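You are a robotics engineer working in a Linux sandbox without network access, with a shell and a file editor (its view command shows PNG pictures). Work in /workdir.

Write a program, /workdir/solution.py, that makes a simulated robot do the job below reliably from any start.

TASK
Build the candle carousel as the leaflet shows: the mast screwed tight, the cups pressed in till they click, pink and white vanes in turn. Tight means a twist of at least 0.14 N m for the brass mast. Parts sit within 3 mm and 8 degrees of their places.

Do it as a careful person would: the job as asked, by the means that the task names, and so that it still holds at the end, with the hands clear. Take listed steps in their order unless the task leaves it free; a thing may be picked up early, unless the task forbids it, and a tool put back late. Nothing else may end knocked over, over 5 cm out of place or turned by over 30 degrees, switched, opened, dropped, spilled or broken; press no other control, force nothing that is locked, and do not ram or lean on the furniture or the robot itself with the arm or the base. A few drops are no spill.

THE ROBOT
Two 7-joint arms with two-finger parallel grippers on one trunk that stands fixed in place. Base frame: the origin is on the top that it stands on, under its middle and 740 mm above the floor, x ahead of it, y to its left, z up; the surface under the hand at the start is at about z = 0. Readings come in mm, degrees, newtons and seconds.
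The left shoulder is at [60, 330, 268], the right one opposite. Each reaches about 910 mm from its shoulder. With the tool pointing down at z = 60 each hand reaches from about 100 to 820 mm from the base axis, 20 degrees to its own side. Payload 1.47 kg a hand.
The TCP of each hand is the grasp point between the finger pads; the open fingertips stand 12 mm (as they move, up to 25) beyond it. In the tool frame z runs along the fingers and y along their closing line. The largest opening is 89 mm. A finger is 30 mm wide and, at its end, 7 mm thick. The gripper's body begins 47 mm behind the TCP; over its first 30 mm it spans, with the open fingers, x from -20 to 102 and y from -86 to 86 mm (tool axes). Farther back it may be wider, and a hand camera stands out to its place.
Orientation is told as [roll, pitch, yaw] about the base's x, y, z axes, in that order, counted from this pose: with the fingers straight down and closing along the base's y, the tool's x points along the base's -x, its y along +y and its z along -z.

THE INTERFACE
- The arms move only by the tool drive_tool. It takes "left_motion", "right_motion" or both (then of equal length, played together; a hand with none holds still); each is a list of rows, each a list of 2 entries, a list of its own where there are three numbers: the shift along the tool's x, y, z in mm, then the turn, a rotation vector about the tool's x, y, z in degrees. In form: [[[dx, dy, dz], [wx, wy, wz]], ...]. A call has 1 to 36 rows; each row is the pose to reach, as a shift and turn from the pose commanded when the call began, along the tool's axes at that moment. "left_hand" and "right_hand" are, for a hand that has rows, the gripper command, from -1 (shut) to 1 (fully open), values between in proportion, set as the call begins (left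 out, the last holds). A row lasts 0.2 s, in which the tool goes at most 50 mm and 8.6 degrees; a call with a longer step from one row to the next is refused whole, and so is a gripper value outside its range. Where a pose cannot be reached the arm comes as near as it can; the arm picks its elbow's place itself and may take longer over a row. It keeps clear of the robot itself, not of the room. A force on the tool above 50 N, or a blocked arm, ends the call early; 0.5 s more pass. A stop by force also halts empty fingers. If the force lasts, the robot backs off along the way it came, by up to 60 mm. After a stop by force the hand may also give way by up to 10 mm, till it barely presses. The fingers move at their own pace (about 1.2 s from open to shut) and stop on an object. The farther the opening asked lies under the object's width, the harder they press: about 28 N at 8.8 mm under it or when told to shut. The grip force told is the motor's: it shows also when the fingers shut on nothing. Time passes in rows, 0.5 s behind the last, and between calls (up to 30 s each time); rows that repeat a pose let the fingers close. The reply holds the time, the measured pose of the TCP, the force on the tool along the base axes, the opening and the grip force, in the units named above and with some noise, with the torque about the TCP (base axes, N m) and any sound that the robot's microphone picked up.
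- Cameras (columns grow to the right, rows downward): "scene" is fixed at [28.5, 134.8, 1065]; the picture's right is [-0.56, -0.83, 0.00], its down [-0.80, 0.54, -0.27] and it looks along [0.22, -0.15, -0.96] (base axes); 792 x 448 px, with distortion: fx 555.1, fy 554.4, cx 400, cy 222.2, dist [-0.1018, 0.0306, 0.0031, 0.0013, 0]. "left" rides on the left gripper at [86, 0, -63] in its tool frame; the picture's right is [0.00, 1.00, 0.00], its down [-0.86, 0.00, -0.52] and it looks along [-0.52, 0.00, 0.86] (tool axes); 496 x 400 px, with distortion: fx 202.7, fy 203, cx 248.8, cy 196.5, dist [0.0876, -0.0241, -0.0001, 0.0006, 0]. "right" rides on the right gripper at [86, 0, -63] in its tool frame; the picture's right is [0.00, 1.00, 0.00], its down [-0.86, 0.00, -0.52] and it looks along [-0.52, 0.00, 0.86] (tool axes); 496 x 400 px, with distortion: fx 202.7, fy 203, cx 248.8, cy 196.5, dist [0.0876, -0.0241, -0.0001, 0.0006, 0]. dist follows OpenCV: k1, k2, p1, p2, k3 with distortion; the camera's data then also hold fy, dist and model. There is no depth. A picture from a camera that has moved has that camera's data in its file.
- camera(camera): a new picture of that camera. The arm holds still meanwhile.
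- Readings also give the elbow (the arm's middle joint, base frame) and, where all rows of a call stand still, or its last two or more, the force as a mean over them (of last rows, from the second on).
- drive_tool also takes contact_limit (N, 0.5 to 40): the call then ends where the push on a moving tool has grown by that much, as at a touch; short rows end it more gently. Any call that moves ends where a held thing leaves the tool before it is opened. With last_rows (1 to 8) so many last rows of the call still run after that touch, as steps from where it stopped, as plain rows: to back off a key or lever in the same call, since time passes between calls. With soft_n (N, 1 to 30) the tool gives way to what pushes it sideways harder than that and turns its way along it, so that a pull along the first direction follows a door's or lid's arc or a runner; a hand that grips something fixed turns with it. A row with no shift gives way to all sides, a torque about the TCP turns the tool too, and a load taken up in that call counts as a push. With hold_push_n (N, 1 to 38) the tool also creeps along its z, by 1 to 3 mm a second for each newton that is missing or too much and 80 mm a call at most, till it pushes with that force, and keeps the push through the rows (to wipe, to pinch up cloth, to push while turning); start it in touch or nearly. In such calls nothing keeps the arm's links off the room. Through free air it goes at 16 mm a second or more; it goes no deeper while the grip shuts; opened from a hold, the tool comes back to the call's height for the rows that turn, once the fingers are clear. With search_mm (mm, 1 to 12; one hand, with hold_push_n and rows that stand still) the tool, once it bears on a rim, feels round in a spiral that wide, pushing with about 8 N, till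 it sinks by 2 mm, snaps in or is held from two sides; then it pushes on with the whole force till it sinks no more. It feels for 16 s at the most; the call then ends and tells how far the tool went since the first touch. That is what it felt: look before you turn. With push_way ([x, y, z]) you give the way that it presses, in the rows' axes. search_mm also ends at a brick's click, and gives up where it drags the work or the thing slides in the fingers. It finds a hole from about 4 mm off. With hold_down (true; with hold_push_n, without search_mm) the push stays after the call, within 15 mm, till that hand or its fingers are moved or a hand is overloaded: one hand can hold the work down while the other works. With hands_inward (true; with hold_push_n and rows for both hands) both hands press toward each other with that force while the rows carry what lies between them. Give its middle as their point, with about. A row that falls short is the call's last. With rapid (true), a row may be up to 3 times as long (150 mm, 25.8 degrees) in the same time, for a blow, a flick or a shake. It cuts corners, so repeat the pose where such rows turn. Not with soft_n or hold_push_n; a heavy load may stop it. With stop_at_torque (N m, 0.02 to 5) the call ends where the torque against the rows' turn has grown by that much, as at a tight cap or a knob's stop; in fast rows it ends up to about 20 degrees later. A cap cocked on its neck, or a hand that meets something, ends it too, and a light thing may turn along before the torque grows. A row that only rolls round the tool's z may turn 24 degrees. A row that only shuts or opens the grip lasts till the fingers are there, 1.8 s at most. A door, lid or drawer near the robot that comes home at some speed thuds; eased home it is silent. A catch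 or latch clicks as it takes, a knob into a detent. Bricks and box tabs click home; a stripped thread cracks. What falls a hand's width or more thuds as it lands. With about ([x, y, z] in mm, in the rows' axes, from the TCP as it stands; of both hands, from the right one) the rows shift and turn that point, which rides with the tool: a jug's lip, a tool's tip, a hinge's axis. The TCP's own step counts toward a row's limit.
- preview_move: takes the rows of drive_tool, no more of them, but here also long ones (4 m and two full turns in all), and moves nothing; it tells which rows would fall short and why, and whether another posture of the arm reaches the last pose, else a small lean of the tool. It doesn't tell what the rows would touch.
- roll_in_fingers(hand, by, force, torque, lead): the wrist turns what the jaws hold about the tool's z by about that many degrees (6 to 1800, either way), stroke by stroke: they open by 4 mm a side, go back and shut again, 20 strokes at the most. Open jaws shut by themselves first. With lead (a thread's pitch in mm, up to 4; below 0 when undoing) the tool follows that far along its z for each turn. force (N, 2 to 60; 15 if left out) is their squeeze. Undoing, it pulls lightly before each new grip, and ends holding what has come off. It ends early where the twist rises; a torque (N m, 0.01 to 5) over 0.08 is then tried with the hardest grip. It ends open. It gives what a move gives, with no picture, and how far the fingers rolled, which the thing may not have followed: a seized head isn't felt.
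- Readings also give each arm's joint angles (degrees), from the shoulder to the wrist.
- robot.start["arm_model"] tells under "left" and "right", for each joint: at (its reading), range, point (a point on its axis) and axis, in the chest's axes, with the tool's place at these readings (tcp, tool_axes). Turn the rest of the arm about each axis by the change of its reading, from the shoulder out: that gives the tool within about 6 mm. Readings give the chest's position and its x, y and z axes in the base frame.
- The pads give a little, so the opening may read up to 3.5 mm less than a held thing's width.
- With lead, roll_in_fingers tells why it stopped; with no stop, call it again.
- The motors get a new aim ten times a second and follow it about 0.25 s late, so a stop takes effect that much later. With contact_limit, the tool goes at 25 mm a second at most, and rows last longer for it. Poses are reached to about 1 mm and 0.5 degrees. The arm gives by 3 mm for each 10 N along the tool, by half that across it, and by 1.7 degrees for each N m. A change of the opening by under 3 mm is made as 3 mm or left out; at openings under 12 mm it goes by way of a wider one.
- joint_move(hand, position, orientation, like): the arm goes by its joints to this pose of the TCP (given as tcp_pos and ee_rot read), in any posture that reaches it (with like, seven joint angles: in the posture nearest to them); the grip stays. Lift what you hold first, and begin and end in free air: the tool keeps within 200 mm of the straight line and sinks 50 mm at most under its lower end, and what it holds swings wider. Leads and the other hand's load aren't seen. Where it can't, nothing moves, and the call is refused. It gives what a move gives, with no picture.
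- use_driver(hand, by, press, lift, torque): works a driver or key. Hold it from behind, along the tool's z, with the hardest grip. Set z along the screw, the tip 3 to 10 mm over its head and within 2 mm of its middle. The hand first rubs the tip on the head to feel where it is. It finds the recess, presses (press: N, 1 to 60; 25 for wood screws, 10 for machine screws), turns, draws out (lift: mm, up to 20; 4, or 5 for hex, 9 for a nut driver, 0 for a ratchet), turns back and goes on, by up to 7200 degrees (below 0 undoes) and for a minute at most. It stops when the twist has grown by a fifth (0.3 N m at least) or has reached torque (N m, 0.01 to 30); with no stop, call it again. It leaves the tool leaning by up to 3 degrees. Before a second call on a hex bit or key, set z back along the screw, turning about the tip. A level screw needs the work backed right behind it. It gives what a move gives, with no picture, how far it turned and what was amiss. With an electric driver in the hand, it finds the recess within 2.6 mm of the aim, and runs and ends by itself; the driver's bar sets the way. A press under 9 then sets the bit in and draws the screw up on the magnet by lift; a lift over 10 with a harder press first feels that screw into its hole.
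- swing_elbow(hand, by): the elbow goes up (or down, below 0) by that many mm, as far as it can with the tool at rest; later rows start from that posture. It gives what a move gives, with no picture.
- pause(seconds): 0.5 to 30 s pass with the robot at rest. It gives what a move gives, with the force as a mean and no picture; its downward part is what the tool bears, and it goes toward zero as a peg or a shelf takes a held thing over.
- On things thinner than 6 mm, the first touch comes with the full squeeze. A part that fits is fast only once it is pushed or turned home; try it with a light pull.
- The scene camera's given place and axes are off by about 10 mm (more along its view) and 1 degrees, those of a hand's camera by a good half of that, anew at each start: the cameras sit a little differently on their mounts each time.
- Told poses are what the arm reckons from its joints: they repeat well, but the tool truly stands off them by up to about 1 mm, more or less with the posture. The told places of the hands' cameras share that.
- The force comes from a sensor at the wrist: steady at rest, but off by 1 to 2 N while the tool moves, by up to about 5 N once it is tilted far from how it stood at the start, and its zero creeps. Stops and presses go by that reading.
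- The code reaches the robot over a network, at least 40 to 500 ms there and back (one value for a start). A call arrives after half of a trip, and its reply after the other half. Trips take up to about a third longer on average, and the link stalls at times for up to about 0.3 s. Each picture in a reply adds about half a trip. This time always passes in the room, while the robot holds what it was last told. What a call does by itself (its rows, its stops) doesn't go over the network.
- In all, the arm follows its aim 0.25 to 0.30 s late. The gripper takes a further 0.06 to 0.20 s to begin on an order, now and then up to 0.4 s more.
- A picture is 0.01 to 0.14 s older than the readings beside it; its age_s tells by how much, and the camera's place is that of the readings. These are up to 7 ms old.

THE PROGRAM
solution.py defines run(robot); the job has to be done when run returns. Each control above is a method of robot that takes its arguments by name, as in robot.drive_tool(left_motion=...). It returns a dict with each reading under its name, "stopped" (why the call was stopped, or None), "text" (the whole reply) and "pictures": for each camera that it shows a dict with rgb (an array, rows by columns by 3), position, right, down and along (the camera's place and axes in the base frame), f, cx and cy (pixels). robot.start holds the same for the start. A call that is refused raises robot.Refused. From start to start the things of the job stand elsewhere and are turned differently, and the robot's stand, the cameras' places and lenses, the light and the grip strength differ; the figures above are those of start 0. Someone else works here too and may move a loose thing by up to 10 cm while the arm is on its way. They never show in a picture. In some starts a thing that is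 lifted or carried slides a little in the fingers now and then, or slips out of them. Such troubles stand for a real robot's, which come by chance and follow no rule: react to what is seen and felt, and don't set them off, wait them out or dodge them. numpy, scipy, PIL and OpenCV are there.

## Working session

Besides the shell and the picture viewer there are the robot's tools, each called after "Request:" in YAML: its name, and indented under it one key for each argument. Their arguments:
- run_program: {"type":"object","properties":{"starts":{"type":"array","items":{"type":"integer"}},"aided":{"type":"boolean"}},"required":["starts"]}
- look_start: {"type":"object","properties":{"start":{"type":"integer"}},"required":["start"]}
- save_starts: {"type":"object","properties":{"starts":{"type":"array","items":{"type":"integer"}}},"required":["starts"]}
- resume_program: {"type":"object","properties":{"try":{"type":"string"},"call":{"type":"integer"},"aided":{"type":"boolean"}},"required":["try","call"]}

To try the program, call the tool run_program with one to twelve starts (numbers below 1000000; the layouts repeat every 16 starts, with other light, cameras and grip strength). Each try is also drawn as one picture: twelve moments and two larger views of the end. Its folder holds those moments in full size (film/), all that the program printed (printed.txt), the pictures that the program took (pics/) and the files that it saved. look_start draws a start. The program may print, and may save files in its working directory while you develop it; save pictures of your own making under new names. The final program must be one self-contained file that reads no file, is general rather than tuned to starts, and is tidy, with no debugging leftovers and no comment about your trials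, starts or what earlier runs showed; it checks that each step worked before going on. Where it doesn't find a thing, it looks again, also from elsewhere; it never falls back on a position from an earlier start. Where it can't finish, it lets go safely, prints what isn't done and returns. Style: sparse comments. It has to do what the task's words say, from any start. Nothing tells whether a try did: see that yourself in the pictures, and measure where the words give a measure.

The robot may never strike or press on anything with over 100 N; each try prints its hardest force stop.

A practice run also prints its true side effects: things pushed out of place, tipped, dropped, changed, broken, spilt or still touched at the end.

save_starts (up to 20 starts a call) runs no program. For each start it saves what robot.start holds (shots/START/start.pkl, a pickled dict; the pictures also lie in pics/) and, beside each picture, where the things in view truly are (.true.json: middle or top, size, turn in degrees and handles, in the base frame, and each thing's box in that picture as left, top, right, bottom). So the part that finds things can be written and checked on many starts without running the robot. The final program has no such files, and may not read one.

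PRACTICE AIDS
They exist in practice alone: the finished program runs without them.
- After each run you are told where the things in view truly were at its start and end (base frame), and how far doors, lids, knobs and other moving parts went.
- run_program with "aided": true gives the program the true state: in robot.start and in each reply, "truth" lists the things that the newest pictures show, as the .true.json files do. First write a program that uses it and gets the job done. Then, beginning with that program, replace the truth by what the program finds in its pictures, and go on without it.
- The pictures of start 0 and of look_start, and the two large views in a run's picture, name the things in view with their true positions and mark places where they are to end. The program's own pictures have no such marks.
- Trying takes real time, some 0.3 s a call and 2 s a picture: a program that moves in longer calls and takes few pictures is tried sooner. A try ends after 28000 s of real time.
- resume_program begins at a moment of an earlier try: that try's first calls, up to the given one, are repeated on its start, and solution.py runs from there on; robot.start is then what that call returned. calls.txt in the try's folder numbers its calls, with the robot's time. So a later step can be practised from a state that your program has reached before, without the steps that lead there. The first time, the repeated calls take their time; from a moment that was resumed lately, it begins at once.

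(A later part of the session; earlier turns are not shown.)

```bash
cd /workdir && for f in runs/0[3-6]*/trace.txt; do grep -A14 ">> slide" $f | grep "hold_pu=2\|>> slide\|contact=2" | cut -c1-170 | sed "s|^|$(echo $f | cut -c6-17) |"; done | head -60
```

```text
042_start11/ >> slide white vane@[ 495.6 -240.3   15.8] t65 y167 q0.90 choice(-0.0 right  tilt0 q[   9   19    4  129   -2   33 -142])
042_start11/ # 1003 R drive 11 contact=2 t1824 [ 518.1 -227.7   36.3] [  0   0 -24] F [-0.3 -0.4  0.4] g 0.0 stopped in row 7 (right hand): TOUCH as much as 
042_start11/ # 1004 R drive 29 hold_pu=2 contact=8 t1830 [ 510.  -268.5   36.3] [  0   0 -24] F [-0.3 -0.1  1.1] g 0.0
042_start11/ >> slide white vane@[ 491.9 -274.4   16.4] t65 y156 q0.88 choice(0.9 right  tilt20 q[ -8  25   1 118  20  51  39])
042_start11/ # 1021 R drive 11 contact=2 t1870 [ 524.2 -334.3   27.6] [  0 -20 120] F [ 0.  -0.4  0.5] g 0.0 stopped in row 8 (right hand): TOUCH as much as 
042_start11/ # 1022 R drive 29 hold_pu=2 contact=8 t1877 [ 532.3 -289.3   28. ] [  0 -20 120] F [-0.6 -1.7  3.1] g 0.0
042_start11/ >> slide white vane@[ 486.  -260.6   15.6] t64 y-178 q0.88 choice(-0.8 right  tilt0 q[  7  15   0 132   0  34 115])
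042_start11/ # 1039 R drive 11 contact=2 t1925 [ 513.  -272.4   47.4] [ 0  0 72] F [-0.1 -0.4  0.3] g 0.0 stopped in row 7 (right hand): TOUCH as much as 
042_start11/ # 1040 R drive 29 hold_pu=2 contact=8 t1932 [ 517.8 -243.3   44. ] [ 0  0 72] F [ 0.2 -1.8  2.9] g 0.0
042_start11/ >> slide white vane@[ 487.4 -243.5   15.6] t65 y-170 q0.86 choice(-0.8 right  tilt0 q[ 10  16   0 131   0  34 118])
042_start11/ # 1103 R drive 11 contact=2 t2055 [ 514.6 -250.5   46.5] [ 0  0 72] F [ 0.1 -0.4  0.1] g 0.0 stopped in row 8 (right hand): TOUCH as much as 
042_start11/ # 1104 R drive 29 hold_pu=2 contact=8 t2062 [ 519.2 -280.1   38.6] [ 0  0 72] F [-0.1 -0.3  0. ] g 0.0
042_start11/ >> slide white vane@[ 488.8 -253.2   16. ] t65 y-162 q0.83 choice(-0.8 right  tilt0 q[  11   15    0  131    0   34 -121])
042_start11/ # 1122 R drive 11 contact=2 t2110 [ 512.3 -240.    42.7] [  0   0 -48] F [ 0.2 -0.2 -0.1] g 0.0 stopped in row 11 (right hand): TOUCH as much as
042_start11/ # 1123 R drive 29 hold_pu=2 contact=8 t2117 [ 517.4 -211.4   36.2] [  0   0 -48] F [0.1 0.  0.2] g 0.0 stopped in row 29 (right hand): TOUCH as much as
042_start11/ >> slide white vane@[ 489.2 -253.5   15.4] t64 y-162 q0.86 choice(-0.8 right  tilt0 q[  11   16    0  131    0   34 -121])
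042_start11/ # 1138 R drive 11 contact=2 t2156 [ 512.4 -240.3   42.8] [  0   0 -48] F [ 0.  -0.1 -0.3] g 0.0 stopped in row 11 (right hand): TOUCH as much as
042_start11/ # 1139 R drive 29 hold_pu=2 contact=8 t2160 [ 515.9 -223.8   36.2] [  0   0 -48] F [-0.1 -0.1  0. ] g 0.0 stopped in row 21 (right hand): TOUCH as much as
042_start11/ >> slide white vane@[ 489.3 -253.4   15.9] t65 y-164 q0.87 choice(-0.8 right  tilt0 q[  11   16    0  131    0   34 -121])
042_start11/ # 1196 R drive 11 contact=2 t2268 [ 512.4 -240.4   42.9] [  0   0 -48] F [ 0.2 -0.1  0.2] g 0.0 stopped in row 11 (right hand): TOUCH as much as
042_start11/ # 1197 R drive 29 hold_pu=2 contact=8 t2274 [ 517.4 -214.9   36.1] [  0   0 -48] F [-0.1 -0.1  0.6] g 0.0 stopped in row 28 (right hand): TOUCH as much as
042_start11/ >> slide white vane@[ 489.1 -253.7   15.7] t64 y-164 q0.87 choice(-0.8 right  tilt0 q[  11   15    0  131    0   34 -121])
042_start11/ # 1212 R drive 11 contact=2 t2314 [ 511.9 -241.4   43.2] [  0   0 -48] F [ 0.1 -0.4  0.1] g 0.0 stopped in row 10 (right hand): TOUCH as much as
042_start11/ # 1213 R drive 29 hold_pu=2 contact=8 t2321 [ 517.  -211.2   36.2] [  0   0 -48] F [-0.8 -1.8  3. ] g 0.0
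042_start11/ >> slide white vane@[ 489.3 -253.9   15.8] t65 y-163 q0.85 choice(-0.8 right  tilt0 q[  11   15    0  131    0   34 -121])
042_start11/ # 1228 R drive 11 contact=2 t2361 [ 512.6 -241.2   42.6] [  0   0 -48] F [ 0.3 -0.1  0.2] g 0.0 stopped in row 11 (right hand): TOUCH as much as
042_start11/ # 1229 R drive 29 hold_pu=2 contact=8 t2368 [ 518.2 -211.2   36.1] [  0   0 -48] F [ 0.3 -0.2 -0.1] g 0.0
042_start11/ >> slide white vane@[ 489.  -253.7   16.1] t65 y-165 q0.88 choice(2.6 right  tilt0 q[  9   6   0 147   0  27  69])
042_start11/ # 1290 R drive 11 contact=2 t2485 [ 440.6 -266.5   36.2] [  0   0 120] F [ 0.1 -0.2  0.5] g 0.0 stopped in row 6 (right hand): TOUCH as much as 
042_start11/ # 1291 R drive 29 hold_pu=2 contact=8 t2487 [ 440.8 -266.7   36.3] [  0   0 120] F [ 0.2 -0.1  0.2] g 0.0 stopped in row 7 (right hand): TOUCH as much as 
042_start11/ >> slide white vane@[ 490.8 -254.3   16.2] t66 y-164 q0.84 choice(-0.8 right  tilt0 q[ 10  16   0 129   0  34  46])
042_start11/ # 1307 R drive 11 contact=2 t2534 [ 520.9 -249.2   42.6] [  0   0 144] F [ 0.4 -0.1  0.3] g 0.0 stopped in row 11 (right hand): TOUCH as much as
042_start11/ # 1308 R drive 29 hold_pu=2 contact=8 t2541 [ 526.2 -219.8   27.4] [  0   0 144] F [ 0.3 -0.2 -0.1] g 0.0
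042_start11/ >> slide white vane@[ 491.1 -253.5   15.9] t65 y-167 q0.85 choice(1.5 right  tilt20 q[ -3  22   2 126  31  40  57])
042_start11/ # 1323 R drive 11 contact=2 t2578 [ 526.4 -290.5   27.9] [  0 -20  96] F [0.5 0.1 0.2] g 0.0 stopped in row 8 (right hand): TOUCH as much as 
042_start11/ # 1324 R drive 29 hold_pu=2 contact=8 t2585 [ 519.2 -249.8   27.8] [  0 -20  96] F [ 1.9 -1.2  1.3] g 0.0
042_start11/ >> slide white vane@[ 493.  -224.9   16.7] t65 y-155 q0.86 choice(-0.8 right  tilt0 q[  15   17    0  128    0   35 -117])
042_start11/ # 1386 R drive 11 contact=2 t2710 [ 514.7 -207.2   42.2] [  0   0 -48] F [0.4 0.  0.1] g 0.0 stopped in row 11 (right hand): TOUCH as much as
042_start11/ # 1387 R drive 29 hold_pu=2 contact=8 t2716 [ 520.3 -236.    40.9] [  0   0 -48] F [1.1 1.4 2.5] g 0.0
043_start15/ >> slide pink vane@[ 462.5 -183.3   13.6] t32 y159 q0.85 choice(-0.8 right  tilt0 q[  17   12    0  133    0   36 -114])
043_start15/ # 72 R drive 11 contact=2 t164 [ 489.2 -194.9   61.8] [  0   0 -48] F [ 0.3 -0.1  0.6] g 0.0 stopped in row 9 (right hand): TOUCH as much as 
043_start15/ # 73 R drive 29 hold_pu=2 contact=8 t171 [ 482.9 -165.3   60.3] [  0   0 -48] F [ 0.2 -0.1  0.3] g 0.0
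043_start2/t >> slide pink vane@[519.7 334.5   8.9] t74 y100 q0.83 choice(1.0 left  tilt0 q[ -10   16   13  132   -7   33 -147])
043_start2/t # 60 L drive 11 contact=2 t132 [513.1 300.1  41.5] [ 0  0 24] F [0.  0.1 0.8] g 0.0 stopped in row 8 (left hand): TOUCH as much as w
043_start2/t # 61 L drive 29 hold_pu=2 contact=8 t139 [503.3 354.6  41.7] [ 0  0 24] F [0.  0.1 0. ] g 0.0
043_start4/t >> slide white vane@[482.3 -71.9   8.6] t73 y86 q0.88 choice(4.3 left  tilt0 q[ 39  30   0 110   0  40 -21])
043_start4/t # 75 L drive 11 contact=2 t176 [485.5 -16.   29.1] [  0   0 120] F [0.6 0.2 0.1] g 0.0 head pan, tilt: [-15.9, 64.4]
043_start4/t >> slide white vane@[482.3 -71.8   8.5] t73 y86 q0.89 choice(1.9 left  tilt0 q[ 48  42   0  89   0  49 -60])
043_start4/t # 108 L drive 11 contact=2 t258 [ 477.  -129.5   28.5] [ 0  0 72] F [0.5 0.  0.1] g 0.0 head pan, tilt: [-15.9, 64.4]
043_start4/t >> slide white vane@[482.2 -71.9   8.2] t73 y86 q0.88 choice(-0.0 left  tilt0 q[  47   41    0   91    0   48 -109])
043_start4/t # 142 L drive 11 contact=2 t346 [ 482.3 -117.6   29.1] [ 0  0 24] F [ 0.5 -0.1  0.9] g 0.0 head pan, tilt: [-15.9, 64.4] stopped in row 11 (left hand): TOUCH as much as 
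043_start4/t # 143 L drive 29 hold_pu=2 contact=8 t353 [450.5 -90.5  28.7] [ 0  0 24] F [ 0.8 -0.3  0.9] g 0.0 head pan, tilt: [-15.9, 64.4]
045_start15/ >> slide pink vane@[ 463.2 -182.4   14.2] t30 y159 q0.88 choice(2.3 left  tilt0 q[ 56  43   0  88   0  49 -28])
045_start15/ # 886 L drive 11 contact=2 t1720 [ 410.4 -183.7   36.2] [ 0  0 96] F [0.6 0.5 0. ] g 0.0 stopped in row 7 (left hand): TOUCH as much as w
045_start15/ # 887 L drive 29 hold_pu=2 contact=8 t1724 [ 432.1 -183.2   36.2] [ 0  0 96] F [1.2 1.4 1.3] g 0.0 stopped in row 13 (left hand): TOUCH as much as 
051_start45/ >> slide cup@[180.9 144.9  14.8] t112 y151 q0.80 choice(1.2 left  tilt20 q[ 75  -7  -1 163 -28  38 -34])
051_start45/ # 683 L drive 11 contact=2 t1360 [170.5 103.3  28.1] [  0 -20  48] F [ 0.1 -0.4  0.9] g 0.0 stopped in row 8 (left hand): TOUCH as much as w
051_start45/ # 684 L drive 29 hold_pu=2 contact=8 t1366 [162.8 149.   28.2] [  0 -20  48] F [-0.4 -0.6  1. ] g 0.0
052_start18/ >> slide pink vane@[520.9 333.2   9.5] t75 y101 q0.82 choice(1.0 left  tilt0 q[ -10   16   13  132   -7   33 -147])
052_start18/ # 1286 L drive 11 contact=2 t2274 [514.5 299.2  41.9] [ 0  0 24] F [ 0.  -0.6  0.8] g 0.0 stopped in row 8 (left hand): TOUCH as much as w
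```

```bash
cd /workdir && grep -B3 -A3 "fell short" runs/062_start125/trace.txt | cut -c1-200; echo; grep -B60 "deck does not go in" runs/062_start123/trace.txt | grep -v "contact=5\| cam \|joint" | cut -c1-180 | tail -42
```

```text
   grip [-0.2 -0.1 -1.9] [ 0.   0.1 -0. ] chg 0.0/0.0 q0.09 
# 879 L drive 2 left_ha=-0.48 t1669 [330.  649.8 419.9] [   0    0 -170] F [-0.1  0.   0.2] g 23.2
# 880 L drive 27  t1675 [304.9  73.1 510.4] [-56 -21  10] F [ 0.1 -0.1  0.1] g 23.2 left hand out of reach, approached as far as the arm can: ro
!! TROUBLE in pass_over the left arm fell short
>> recover
# 881 L drive 8 contact=8 t1677 [294.1  96.7 526.4] [-56 -21  10] F [ 0.2 -0.5 -0.1] g 23.2
==== step at call 881 mount a pink vane cpu 262

# 239 L drive 17 contact=6 t540 [332.8 -83.8  98.5] [  0 -41 126] F [ 0.1 -2.4  3.6] g 58.0
# 240 L drive 19 contact=3 t542 [332.9 -83.5  90.6] [  0 -41 126] F [ 1.6 -1.   1.8] g 58.0 stopped in row 7 (left hand): TOUCH as much as w
# 241 L drive 4 hold_pu=5 t543 [332.7 -83.5  89.5] [  0 -41 126] F [ 0.1 -2.4  3.4] g 58.0
# 242 L drive 36  t551 [332.8 -83.  225.9] [  0 -41 126] F [1.3 0.  2.2] g 58.0
   grip [0.9 0.2 1.2] [-0.   0.1  0. ] chg 0.2/0.0 q0.39 
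   track base@[329.2 -77.1  17.5] t0 y36 q0.80 True 
# 249 L drive 26 contact=3 t562 [332.4 -81.9 178.4] [  0 -41 126] F [ 1.5 -1.1  2.3] g 58.0 stopped in row 26 (left hand): TOUCH as much as 
# 250 L drive 4 hold_pu=5 t564 [332.6 -82.4 177.3] [  0 -41 126] F [ 1.2 -1.2  3.6] g 58.0
# 251 L drive 14  t567 [332.4 -81.5 225.2] [  0 -41 126] F [ 1.7 -0.2  2.1] g 58.0
   grip [0.8 0.3 1.2] [-0.   0.1  0. ] chg 0.1/0.0 q0.41 
   track base@[329.4 -77.1  17.5] t0 y36 q0.78 True 
# 258 L drive 26 contact=3 t578 [333.6 -81.1 179.2] [  0 -41 126] F [ 0.6 -1.4  2.4] g 58.0 stopped in row 25 (left hand): TOUCH as much as 
# 259 L drive 4 hold_pu=5 t580 [333.2 -80.9 178.8] [  0 -41 126] F [ 1.2 -3.   4.6] g 58.0
# 260 L drive 13  t583 [333.6 -80.7 225.7] [  0 -41 126] F [ 1.5 -0.2  2.3] g 58.0
   grip [0.7 0.2 1.1] [-0.   0.1  0. ] chg 0.2/0.0 q0.40 
   track base@[329.1 -77.   17.5] t0 y36 q0.78 True 
# 267 L drive 26 contact=3 t594 [334.  -83.3 178.2] [  0 -41 126] F [ 0.6 -0.2  3.1] g 58.0 stopped in row 26 (left hand): TOUCH as much as 
# 268 L drive 4 hold_pu=5 t596 [333.6 -83.4 177.2] [  0 -41 126] F [-0.2  0.   4. ] g 58.0
# 269 L drive 14  t599 [333.8 -83.7 225.8] [  0 -41 126] F [1.7 0.  2.4] g 58.0
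   grip [0.8 0.1 1.1] [-0.   0.1  0. ] chg 0.0/0.0 q0.41 
   track base@[329.2 -77.   17.5] t0 y36 q0.80 True 
# 276 L drive 26 contact=3 t611 [330.7 -82.  179.6] [  0 -41 126] F [ 2.3 -1.1  3. ] g 58.0 stopped in row 26 (left hand): TOUCH as much as 
# 277 L drive 4 hold_pu=5 t612 [330.8 -82.3 178.9] [  0 -41 126] F [ 3.7 -0.9  5.1] g 58.0
# 278 L drive 13  t615 [330.5 -82.  225.8] [  0 -41 126] F [ 1.4 -0.2  2.3] g 58.0
>> recover
>> lay_down left
# 279 L drive 7  t618 [183.6 -42.7 199. ] [  0 -25  90] F [1.3 0.4 1.6] g 58.0
# 280 L drive 5  t620 [184.  -43.1  85.2] [  0 -25  90] F [1.2 0.3 1.8] g 58.0
# 281 L drive 19 contact=3 t624 [183.7 -43.4  32. ] [  0 -25  90] F [ 1.4 -0.1  3.4] g 58.0
# 282 L drive 2 left_ha=0.68 t626 [183.6 -42.9  31.8] [  0 -25  90] F [1.  0.5 1.6] g 74.8
# 283 L drive 7  t628 [183.5 -68.6  85.8] [  0 -25  90] F [0.9 0.6 1.7] g 74.8
!! TROUBLE in put the deck does not go in
```

```bash
cd /workdir && awk '/mount a deck/{f=1} f' runs/062_start123/trace.txt | sed -n 20,75p | grep -v " cam " | cut -c1-170; grep "mast@\|in_place mast\|TROUBLE" runs/062_start123/trace.txt | cut -c1-150 | head -20
```

```text
# 205 L drive 7  t476 [455.  176.7 114. ] [   0  -41 -162] F [0.9 0.8 1.5] g 68.8
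# 206 L drive 3  t477 [495.2 197.   83.8] [   0  -41 -162] F [0.5 0.2 1.7] g 68.8
   track deck@[451.8 181.8  26.8] t0 y33 q0.56 True 
# 208 L drive 4 contact=5 t479 [478.8 191.   64.6] [   0  -41 -162] F [0.8 0.5 2.1] g 68.8
# 209 L drive 2 contact=5 t480 [477.6 190.5  63.4] [   0  -41 -162] F [0.6 0.2 1.8] g 68.8
# 210 L drive 2 contact=5 t481 [477.2 189.5  61.2] [   0  -41 -162] F [1.2 0.5 1.6] g 68.8
# 211 L drive 8 contact=4 t483 [457.7 183.7  38.6] [   0  -41 -162] F [1.2 0.7 1.7] g 68.8
# 212 L drive 3 left_ha=-1.0 t485 [457.9 183.3  39. ] [   0  -41 -162] F [0.9 0.9 2. ] g 58.0
# 213 L drive 6  t487 [457.4 183.5  64. ] [   0  -41 -162] F [1.1 0.4 1.4] g 58.0
# 214 L drive 4  t488 [458.1 184.2 108.2] [   0  -41 -162] F [1.1 0.7 1.5] g 58.0
   grip [ 0.7 -0.4  1. ] [-0.   0.1  0. ] chg 1.5/0.0 q0.40 
>> put left choice(0.0 left  tilt41 q[ 56  51   0  67   1 103   2])
# 216 L drive 9  t492 [458.1 184.4 340.1] [   0  -41 -162] F [1.2 0.1 1.1] g 58.0
# 217 L joint 0  t494 [294.4 -29.3 340.3] [  0 -41 126] F [1.7 0.  2.4] g 58.0
# 218 L drive 5  t496 [332.3 -84.3 253.5] [  0 -41 126] F [1.3 0.3 2. ] g 58.0
   grip [ 0.6 -0.1  0.9] [-0.   0.1  0. ] chg 0.4/0.0 q0.43 
   track base@[328.9 -79.3  17.5] t0 y36 q0.81 True 
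# 220 L drive 4 contact=5 t498 [332.7 -84.1 229.1] [  0 -41 126] F [1.5 0.2 2.5] g 58.0
   grip [ 0.7 -0.1  1. ] [-0.   0.1  0. ] chg 0.1/0.0 q0.43 
   track base@[328.5 -79.2  17.5] t0 y36 q0.87 True 
# 222 L drive 2 contact=5 t499 [332.1 -84.  221.2] [  0 -41 127] F [1.8 0.  2.3] g 58.0
# 223 L drive 2 contact=5 t500 [332.2 -84.2 219.8] [  0 -41 127] F [ 1.4 -0.3  2.4] g 58.0
# 224 L drive 2 contact=5 t501 [333.1 -84.7 217.6] [  0 -41 126] F [1.7 0.2 2. ] g 58.0
# 225 L drive 2 contact=5 t502 [332.1 -84.2 215.4] [  0 -41 126] F [1.4 0.4 2.2] g 58.0
# 226 L drive 2 contact=5 t503 [332.2 -84.3 212.9] [  0 -41 127] F [ 1.4 -0.2  2.2] g 58.0
# 227 L drive 25 contact=3 t509 [332.2 -84.4 176.6] [  0 -41 126] F [ 1.6 -0.9  3.4] g 58.0
# 228 L drive 17 contact=6 t513 [331.9 -84.5  99.2] [  0 -41 126] F [-0.1 -2.7  2.8] g 58.0
# 229 L drive 20 contact=3 t515 [331.8 -84.5  89.4] [  0 -41 126] F [ 0.9 -1.2  1.3] g 58.0 stopped in row 8 (left hand): TOUCH as much as w
# 230 L drive 4 hold_pu=5 t517 [332.3 -84.4  88.5] [  0 -41 126] F [-1.4 -1.   3.6] g 58.0
# 231 L drive 36  t524 [332.1 -84.  226. ] [  0 -41 126] F [1.9 0.2 2.2] g 58.0
   grip [0.7 0.3 1.1] [-0.   0.1  0. ] chg 0.4/0.0 q0.41 
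   track base@[329.1 -78.1  17.5] t0 y36 q0.79 True 
# 233 L drive 2 contact=5 t526 [333.  -83.2 221.3] [  0 -41 126] F [ 1.8 -0.2  2. ] g 58.0
# 234 L drive 2 contact=5 t527 [332.7 -83.2 219. ] [  0 -41 126] F [ 1.4 -0.2  2.2] g 58.0
# 235 L drive 2 contact=5 t528 [332.8 -82.8 217. ] [  0 -41 126] F [1.1 0.2 2.1] g 58.0
# 236 L drive 2 contact=5 t529 [332.7 -83.  214.8] [  0 -41 126] F [1.3 0.1 2.1] g 58.0
# 237 L drive 2 contact=5 t530 [332.8 -82.9 212.8] [  0 -41 126] F [ 1.4 -0.4  2.5] g 58.0
# 238 L drive 25 contact=3 t536 [332.5 -83.6 177.4] [  0 -41 126] F [ 1.2 -0.4  3.1] g 58.0
# 239 L drive 17 contact=6 t540 [332.8 -83.8  98.5] [  0 -41 126] F [ 0.1 -2.4  3.6] g 58.0
# 240 L drive 19 contact=3 t542 [332.9 -83.5  90.6] [  0 -41 126] F [ 1.6 -1.   1.8] g 58.0 stopped in row 7 (left hand): TOUCH as much as w
# 241 L drive 4 hold_pu=5 t543 [332.7 -83.5  89.5] [  0 -41 126] F [ 0.1 -2.4  3.4] g 58.0
# 242 L drive 36  t551 [332.8 -83.  225.9] [  0 -41 126] F [1.3 0.  2.2] g 58.0
   grip [0.9 0.2 1.2] [-0.   0.1  0. ] chg 0.2/0.0 q0.39 
   track base@[329.2 -77.1  17.5] t0 y36 q0.80 True 
# 244 L drive 2 contact=5 t552 [332.6 -80.1 221.3] [  0 -41 126] F [1.4 0.  1.9] g 58.0
# 245 L drive 2 contact=5 t553 [333.4 -80.7 218.9] [  0 -41 126] F [1.8 0.2 2.2] g 58.0
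# 246 L drive 2 contact=5 t554 [333.5 -80.7 217. ] [  0 -41 126] F [ 1.5 -0.1  2. ] g 58.0
# 247 L drive 2 contact=5 t555 [333.3 -80.7 214.8] [  0 -41 126] F [1.4 0.  2.7] g 58.0
   best_pick mast@[464.1  94.5  92. ] t0 y-8 q0.80 choice(0.5 right grasp(w8 z[-0. -0. -1.] y[ 1. -0.  0.]) tilt0 q[ 46  27   0  96   0  57 -35])
   track mast@[464.2  93.7  92. ] t0 y-8 q0.86 True 
   best_pick mast@[464.2  93.7  92. ] t0 y-8 q0.86 choice(0.5 right grasp(w8 z[-0. -0. -1.] y[ 1. -0.  0.]) tilt0 q[ 46  27   0  96   0  57 -35])
>> take mast@[464.2  93.7  92. ] t0 y-8 q0.86 choice(0.5 right grasp(w8 z[-0. -0. -1.] y[ 1. -0.  0.]) tilt0 q[ 46  27   0  96   0  57 -35]) 
   track mast@[464.1  93.6  92. ] t0 y-8 q0.87 True 
!! TROUBLE in take the mast left the fingers
   best_pick mast@[463.9  94.1  92. ] t0 y-1 q0.81 choice(0.5 left grasp(w8 z[-0. -0. -1.] y[ 0. -1.  0.]) tilt0 q[ 30   7   0 125   0  48  29])
   track mast@[464.4  93.7  92. ] t0 y-1 q0.80 True 
   best_pick mast@[464.4  93.7  92. ] t0 y-1 q0.80 choice(0.5 left grasp(w8 z[-0. -0. -1.] y[ 0. -1.  0.]) tilt0 q[ 30   7   0 125   0  48  29])
>> take mast@[464.4  93.7  92. ] t0 y-1 q0.80 choice(0.5 left grasp(w8 z[-0. -0. -1.] y[ 0. -1.  0.]) tilt0 q[ 30   7   0 125   0  48  29]) 
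   track mast@[464.3  93.5  92. ] t0 y-1 q0.81 True 
!! TROUBLE in put the deck does not go in
!! TROUBLE in step the hub is not where it was
!! TROUBLE in pass_over the white vane left the fingers
!! TROUBLE in step the white vane has to be taken afresh
```

```bash
cd /workdir && sed -n 100,150p src/20_shapes.py; grep -h "sink deck" runs/05[2-9]*/trace.txt runs/06*/trace.txt | awk '{print $(NF-3), $0}' | cut -c1-110 | sort | uniq | tail -48
```

```text
TRAY_TOP, RAIL_TOP, BASE_TOP, HOLE_RADIUS, BOSS_TOP, MAST_TOP = 12.0, 28.0, 22.0, 58.0, 30.0, 160.0
CUP_STEM, CUP_FLOOR, CUP_TOP = 9.0, 12.5, 26.0
HUB_BORE, HUB_FACE, SLOT_RADIUS, PEG_LENGTH = 24.0, 42.0, 30.0, 14.0
BLADE = pose([0, 0, 14.0], rot(EX, 30))
BLADE_EDGE = [(6, 3.8), (44, 16.0), (51, 15.9), (57, 15.2), (62, 12.4), (65.7, 6.0)]


def vane(colour):
    """Origin under the block, the peg toward -z and the blade toward +x."""
    blade = apply(BLADE, [(u, s * v, w) for u, v in BLADE_EDGE for s in (-1, 1) for w in (-1, 1)])
    block, peg = ([(s * x, t * y, z) for x, y, z in sections for s in (-1, 1) for t in (-1, 1)] for sections in (
        ((5, 5, 0), (6, 6, 1.1), (6, 6, 22)), ((3.2, 1.5, -PEG_LENGTH), (4, 1.95, 0.8 - PEG_LENGTH), (4, 1.95, 0))))
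    return Shape([Piece(part, colour) for part in (block, peg, blade)], spacing=3)


def pads():
    """The fully open fingers as the hand's own camera sees them."""
    faces = [(14.1, 44.4, 10.2), (15, 47.8, 12.3), (15, 52.3, 12.3)]
    corners = [(s * u, y, z) for x, y, tip in faces for u, z in ((x, -40), (x, tip - 2), (x - 2, tip)) for s in (-1, 1)]
    return Shape([Piece(np.array(corners) * [1, s, 1], "black") for s in (-1, 1)])


SLOT = np.array([(SLOT_RADIUS + x, y, HUB_FACE) for x, y in ((-4.8, -2.8), (4.8, -2.8), (4.8, 2.8), (-4.8, 2.8))])
SHAPES = {
    "base": Shape([turned([(79.5, 2), (79.5, 20.3), (78, BASE_TOP)], "wood", sides=72),
                   turned([(3, BASE_TOP), (3, 33)], sides=8)],
                  [ring(5.35, BASE_TOP, HOLE_RADIUS * heading(a)) for a in (0, 90, 180, 270)], 90, 12),
    "mast": Shape([turned([(12, 0), (12, BOSS_TOP)], "brass"), turned([(4, BOSS_TOP), (4, 128)], "brass", sides=16),
                   turned([(3.5, 128), (3, MAST_TOP - 4), (0.5, MAST_TOP)], sides=12)], period=0),
    "deck": Shape([turned([(28.7, 0), (28.7, 12)], "green", sides=48)]
                  + [turned([(7.2, 25), (6.1, 29), (3.2, 32.3)], "red", 19.1 * heading(a), 16) for a in (0, 120, 240)],
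                  [ring(4.35, 12)], 120),
    "cup": Shape([turned([(4.7, 0), (4.7, 10.5)], "brass", sides=16),
                  turned([(8, 10.5), (14.6, 11.5), (14.6, 12.5)], "brass", sides=32),
                  turned([(9.7, 12.5), (9.7, CUP_TOP)], "gilt")], [ring(7.95, CUP_TOP)], 0, 3),
    "candle": Shape([turned([(6.5, 0), (6.5, 65), (2, 73)], "red"), turned([(1, 73), (1, 81)], sides=4)], period=0),
    "hub": Shape([turned([(39.8, 25.5), (39.8, HUB_FACE)], "wood", sides=60), turned([(8, 0), (8, 25.5)]),
                  turned([(8, HUB_FACE), (8, 61), (6.5, 65), (3, 67.5)], "wood")],
                 [SLOT @ rot(EZ, a).T for a in range(0, 360, 60)], 60, 5),
    "pink vane": vane("pink"),
    "white vane": vane("white"),
    "held white vane": vane("pale"),
    "candle tray": Shape([slab(255.4, 183, TRAY_TOP, 8, "walnut")], period=180, spacing=20),
    "vane tray": Shape([slab(271.3, 211.4, TRAY_TOP, 8, "walnut"), turned([(13.5, 12), (13.5, 34.5)], "wood", (-87.5, 0), 12)]
                       + [box((-13.7, 122), (y - 8.5, y + 8.5), (TRAY_TOP, RAIL_TOP), "wood") for y in (90.3, -16.4)],
                       spacing=20),
    "pads": pads(),
}

IN    sink deck aim [ 0. -0.] at [ 0.2 -0.4  0.2] IN cam [-0.  1.]
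IN    sink deck aim [ 0. -0.] at [-0.1  0.5 -0.3] IN cam [0. 1.]
IN    sink deck aim [ 0. -0.] at [-1.3 -0.1  0.6] IN cam [1. 0.]
IN    sink deck aim [ 0. -0.] at [0.  0.  0.8] IN cam [1. 0.]
IN    sink deck aim [-0.  0.] at [-0.1 -0.7  0.8] IN cam [-1. -1.]
IN    sink deck aim [-0.  0.] at [0.1 0.3 6.7] IN cam [-0. -1.]
IN    sink deck aim [-0.  0.] at [0.2 0.1 6.3] IN cam [-1. -1.]
IN    sink deck aim [-0. -0.] at [-0.2  0.1  0.6] IN cam [-0. -1.]
IN    sink deck aim [-0. -0.] at [-0.2 -0.4  1.7] IN cam [-1. -1.]
IN    sink deck aim [-0. -0.] at [-0.2 -0.5  0.3] IN cam [-0. -1.]
IN    sink deck aim [-0. -0.] at [-0.4  0.2  0.8] IN cam [0. 1.]
IN    sink deck aim [-0. -0.] at [-0.4 -0.2  9.8] IN cam [1. 0.]
IN    sink deck aim [-0. -0.] at [-0.6 -0.2  1.4] IN cam [-0. -1.]
IN    sink deck aim [-0. -0.] at [0.2 0.2 0.6] IN cam [-0. -1.]
IN    sink deck aim [-0. -0.] at [0.9 0.4 1.7] IN cam [1. 0.]
IN    sink deck aim [0. 0.] at [-0.  -0.1  0.1] IN cam [-1. -0.]
IN    sink deck aim [0. 0.] at [-0.2  0.3  2.7] IN cam [1. 0.]
IN    sink deck aim [0. 0.] at [-0.2  0.4  1.1] IN cam [0. 1.]
IN    sink deck aim [0. 0.] at [-0.2 -0.4  0.2] IN cam [-1. -1.]
IN    sink deck aim [0. 0.] at [-0.4  0.3 -0. ] IN cam [1. 0.]
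IN    sink deck aim [0. 0.] at [-0.4 -0.2  0.5] IN cam [-1. -1.]
IN    sink deck aim [0. 0.] at [-0.8 -0.6  0.2] IN cam [1. 0.]
IN    sink deck aim [0. 0.] at [-1.  -1.2  0.1] IN cam [-1. -1.]
cam    sink deck aim [ 0. -0.] at [-0.  -0.1  0.8] IN cam [ 1. -0.]
cam    sink deck aim [ 0. -0.] at [-0.3  0.2  4.2] IN cam [ 1. -1.]
cam    sink deck aim [ 0. -0.] at [-0.3  0.3  7.1] IN cam [ 0. -1.]
cam    sink deck aim [ 2.8 -0. ] at [ 1.5 -0.4 98.4] miss cam [ 1. -0.]
cam    sink deck aim [-0.  0.] at [ 0.  -0.1  0.2] IN cam [ 1. -0.]
cam    sink deck aim [-0.  0.] at [ 0.  -0.1  9.6] miss cam [ 1. -0.]
cam    sink deck aim [-0.  0.] at [ 0.2 -0.3  1. ] IN cam [ 1. -0.]
cam    sink deck aim [-0.  0.] at [-0.1 -0.1  0.7] IN cam [ 1. -0.]
cam    sink deck aim [-0.  0.] at [-0.1 -0.3  0.4] IN cam [ 0. -1.]
cam    sink deck aim [-0.  0.] at [-0.2  0.5  4.3] IN cam [ 1. -0.]
cam    sink deck aim [-0.  0.] at [0.  0.5 4.3] IN cam [ 1. -1.]
cam    sink deck aim [-0.2  2.2] at [ -0.5   1.3 100.1] miss cam [ 1. -0.]
cam    sink deck aim [-0.7  1.5] at [-0.  -0.1 98.7] miss cam [ 1. -0.]
cam    sink deck aim [-2.5 -1. ] at [ -1.5  -1.2 100.1] miss cam [ 1. -0.]
cam    sink deck aim [0.  0.2] at [ 0.2 -0.1 10.7] miss cam [ 1. -0.]
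```

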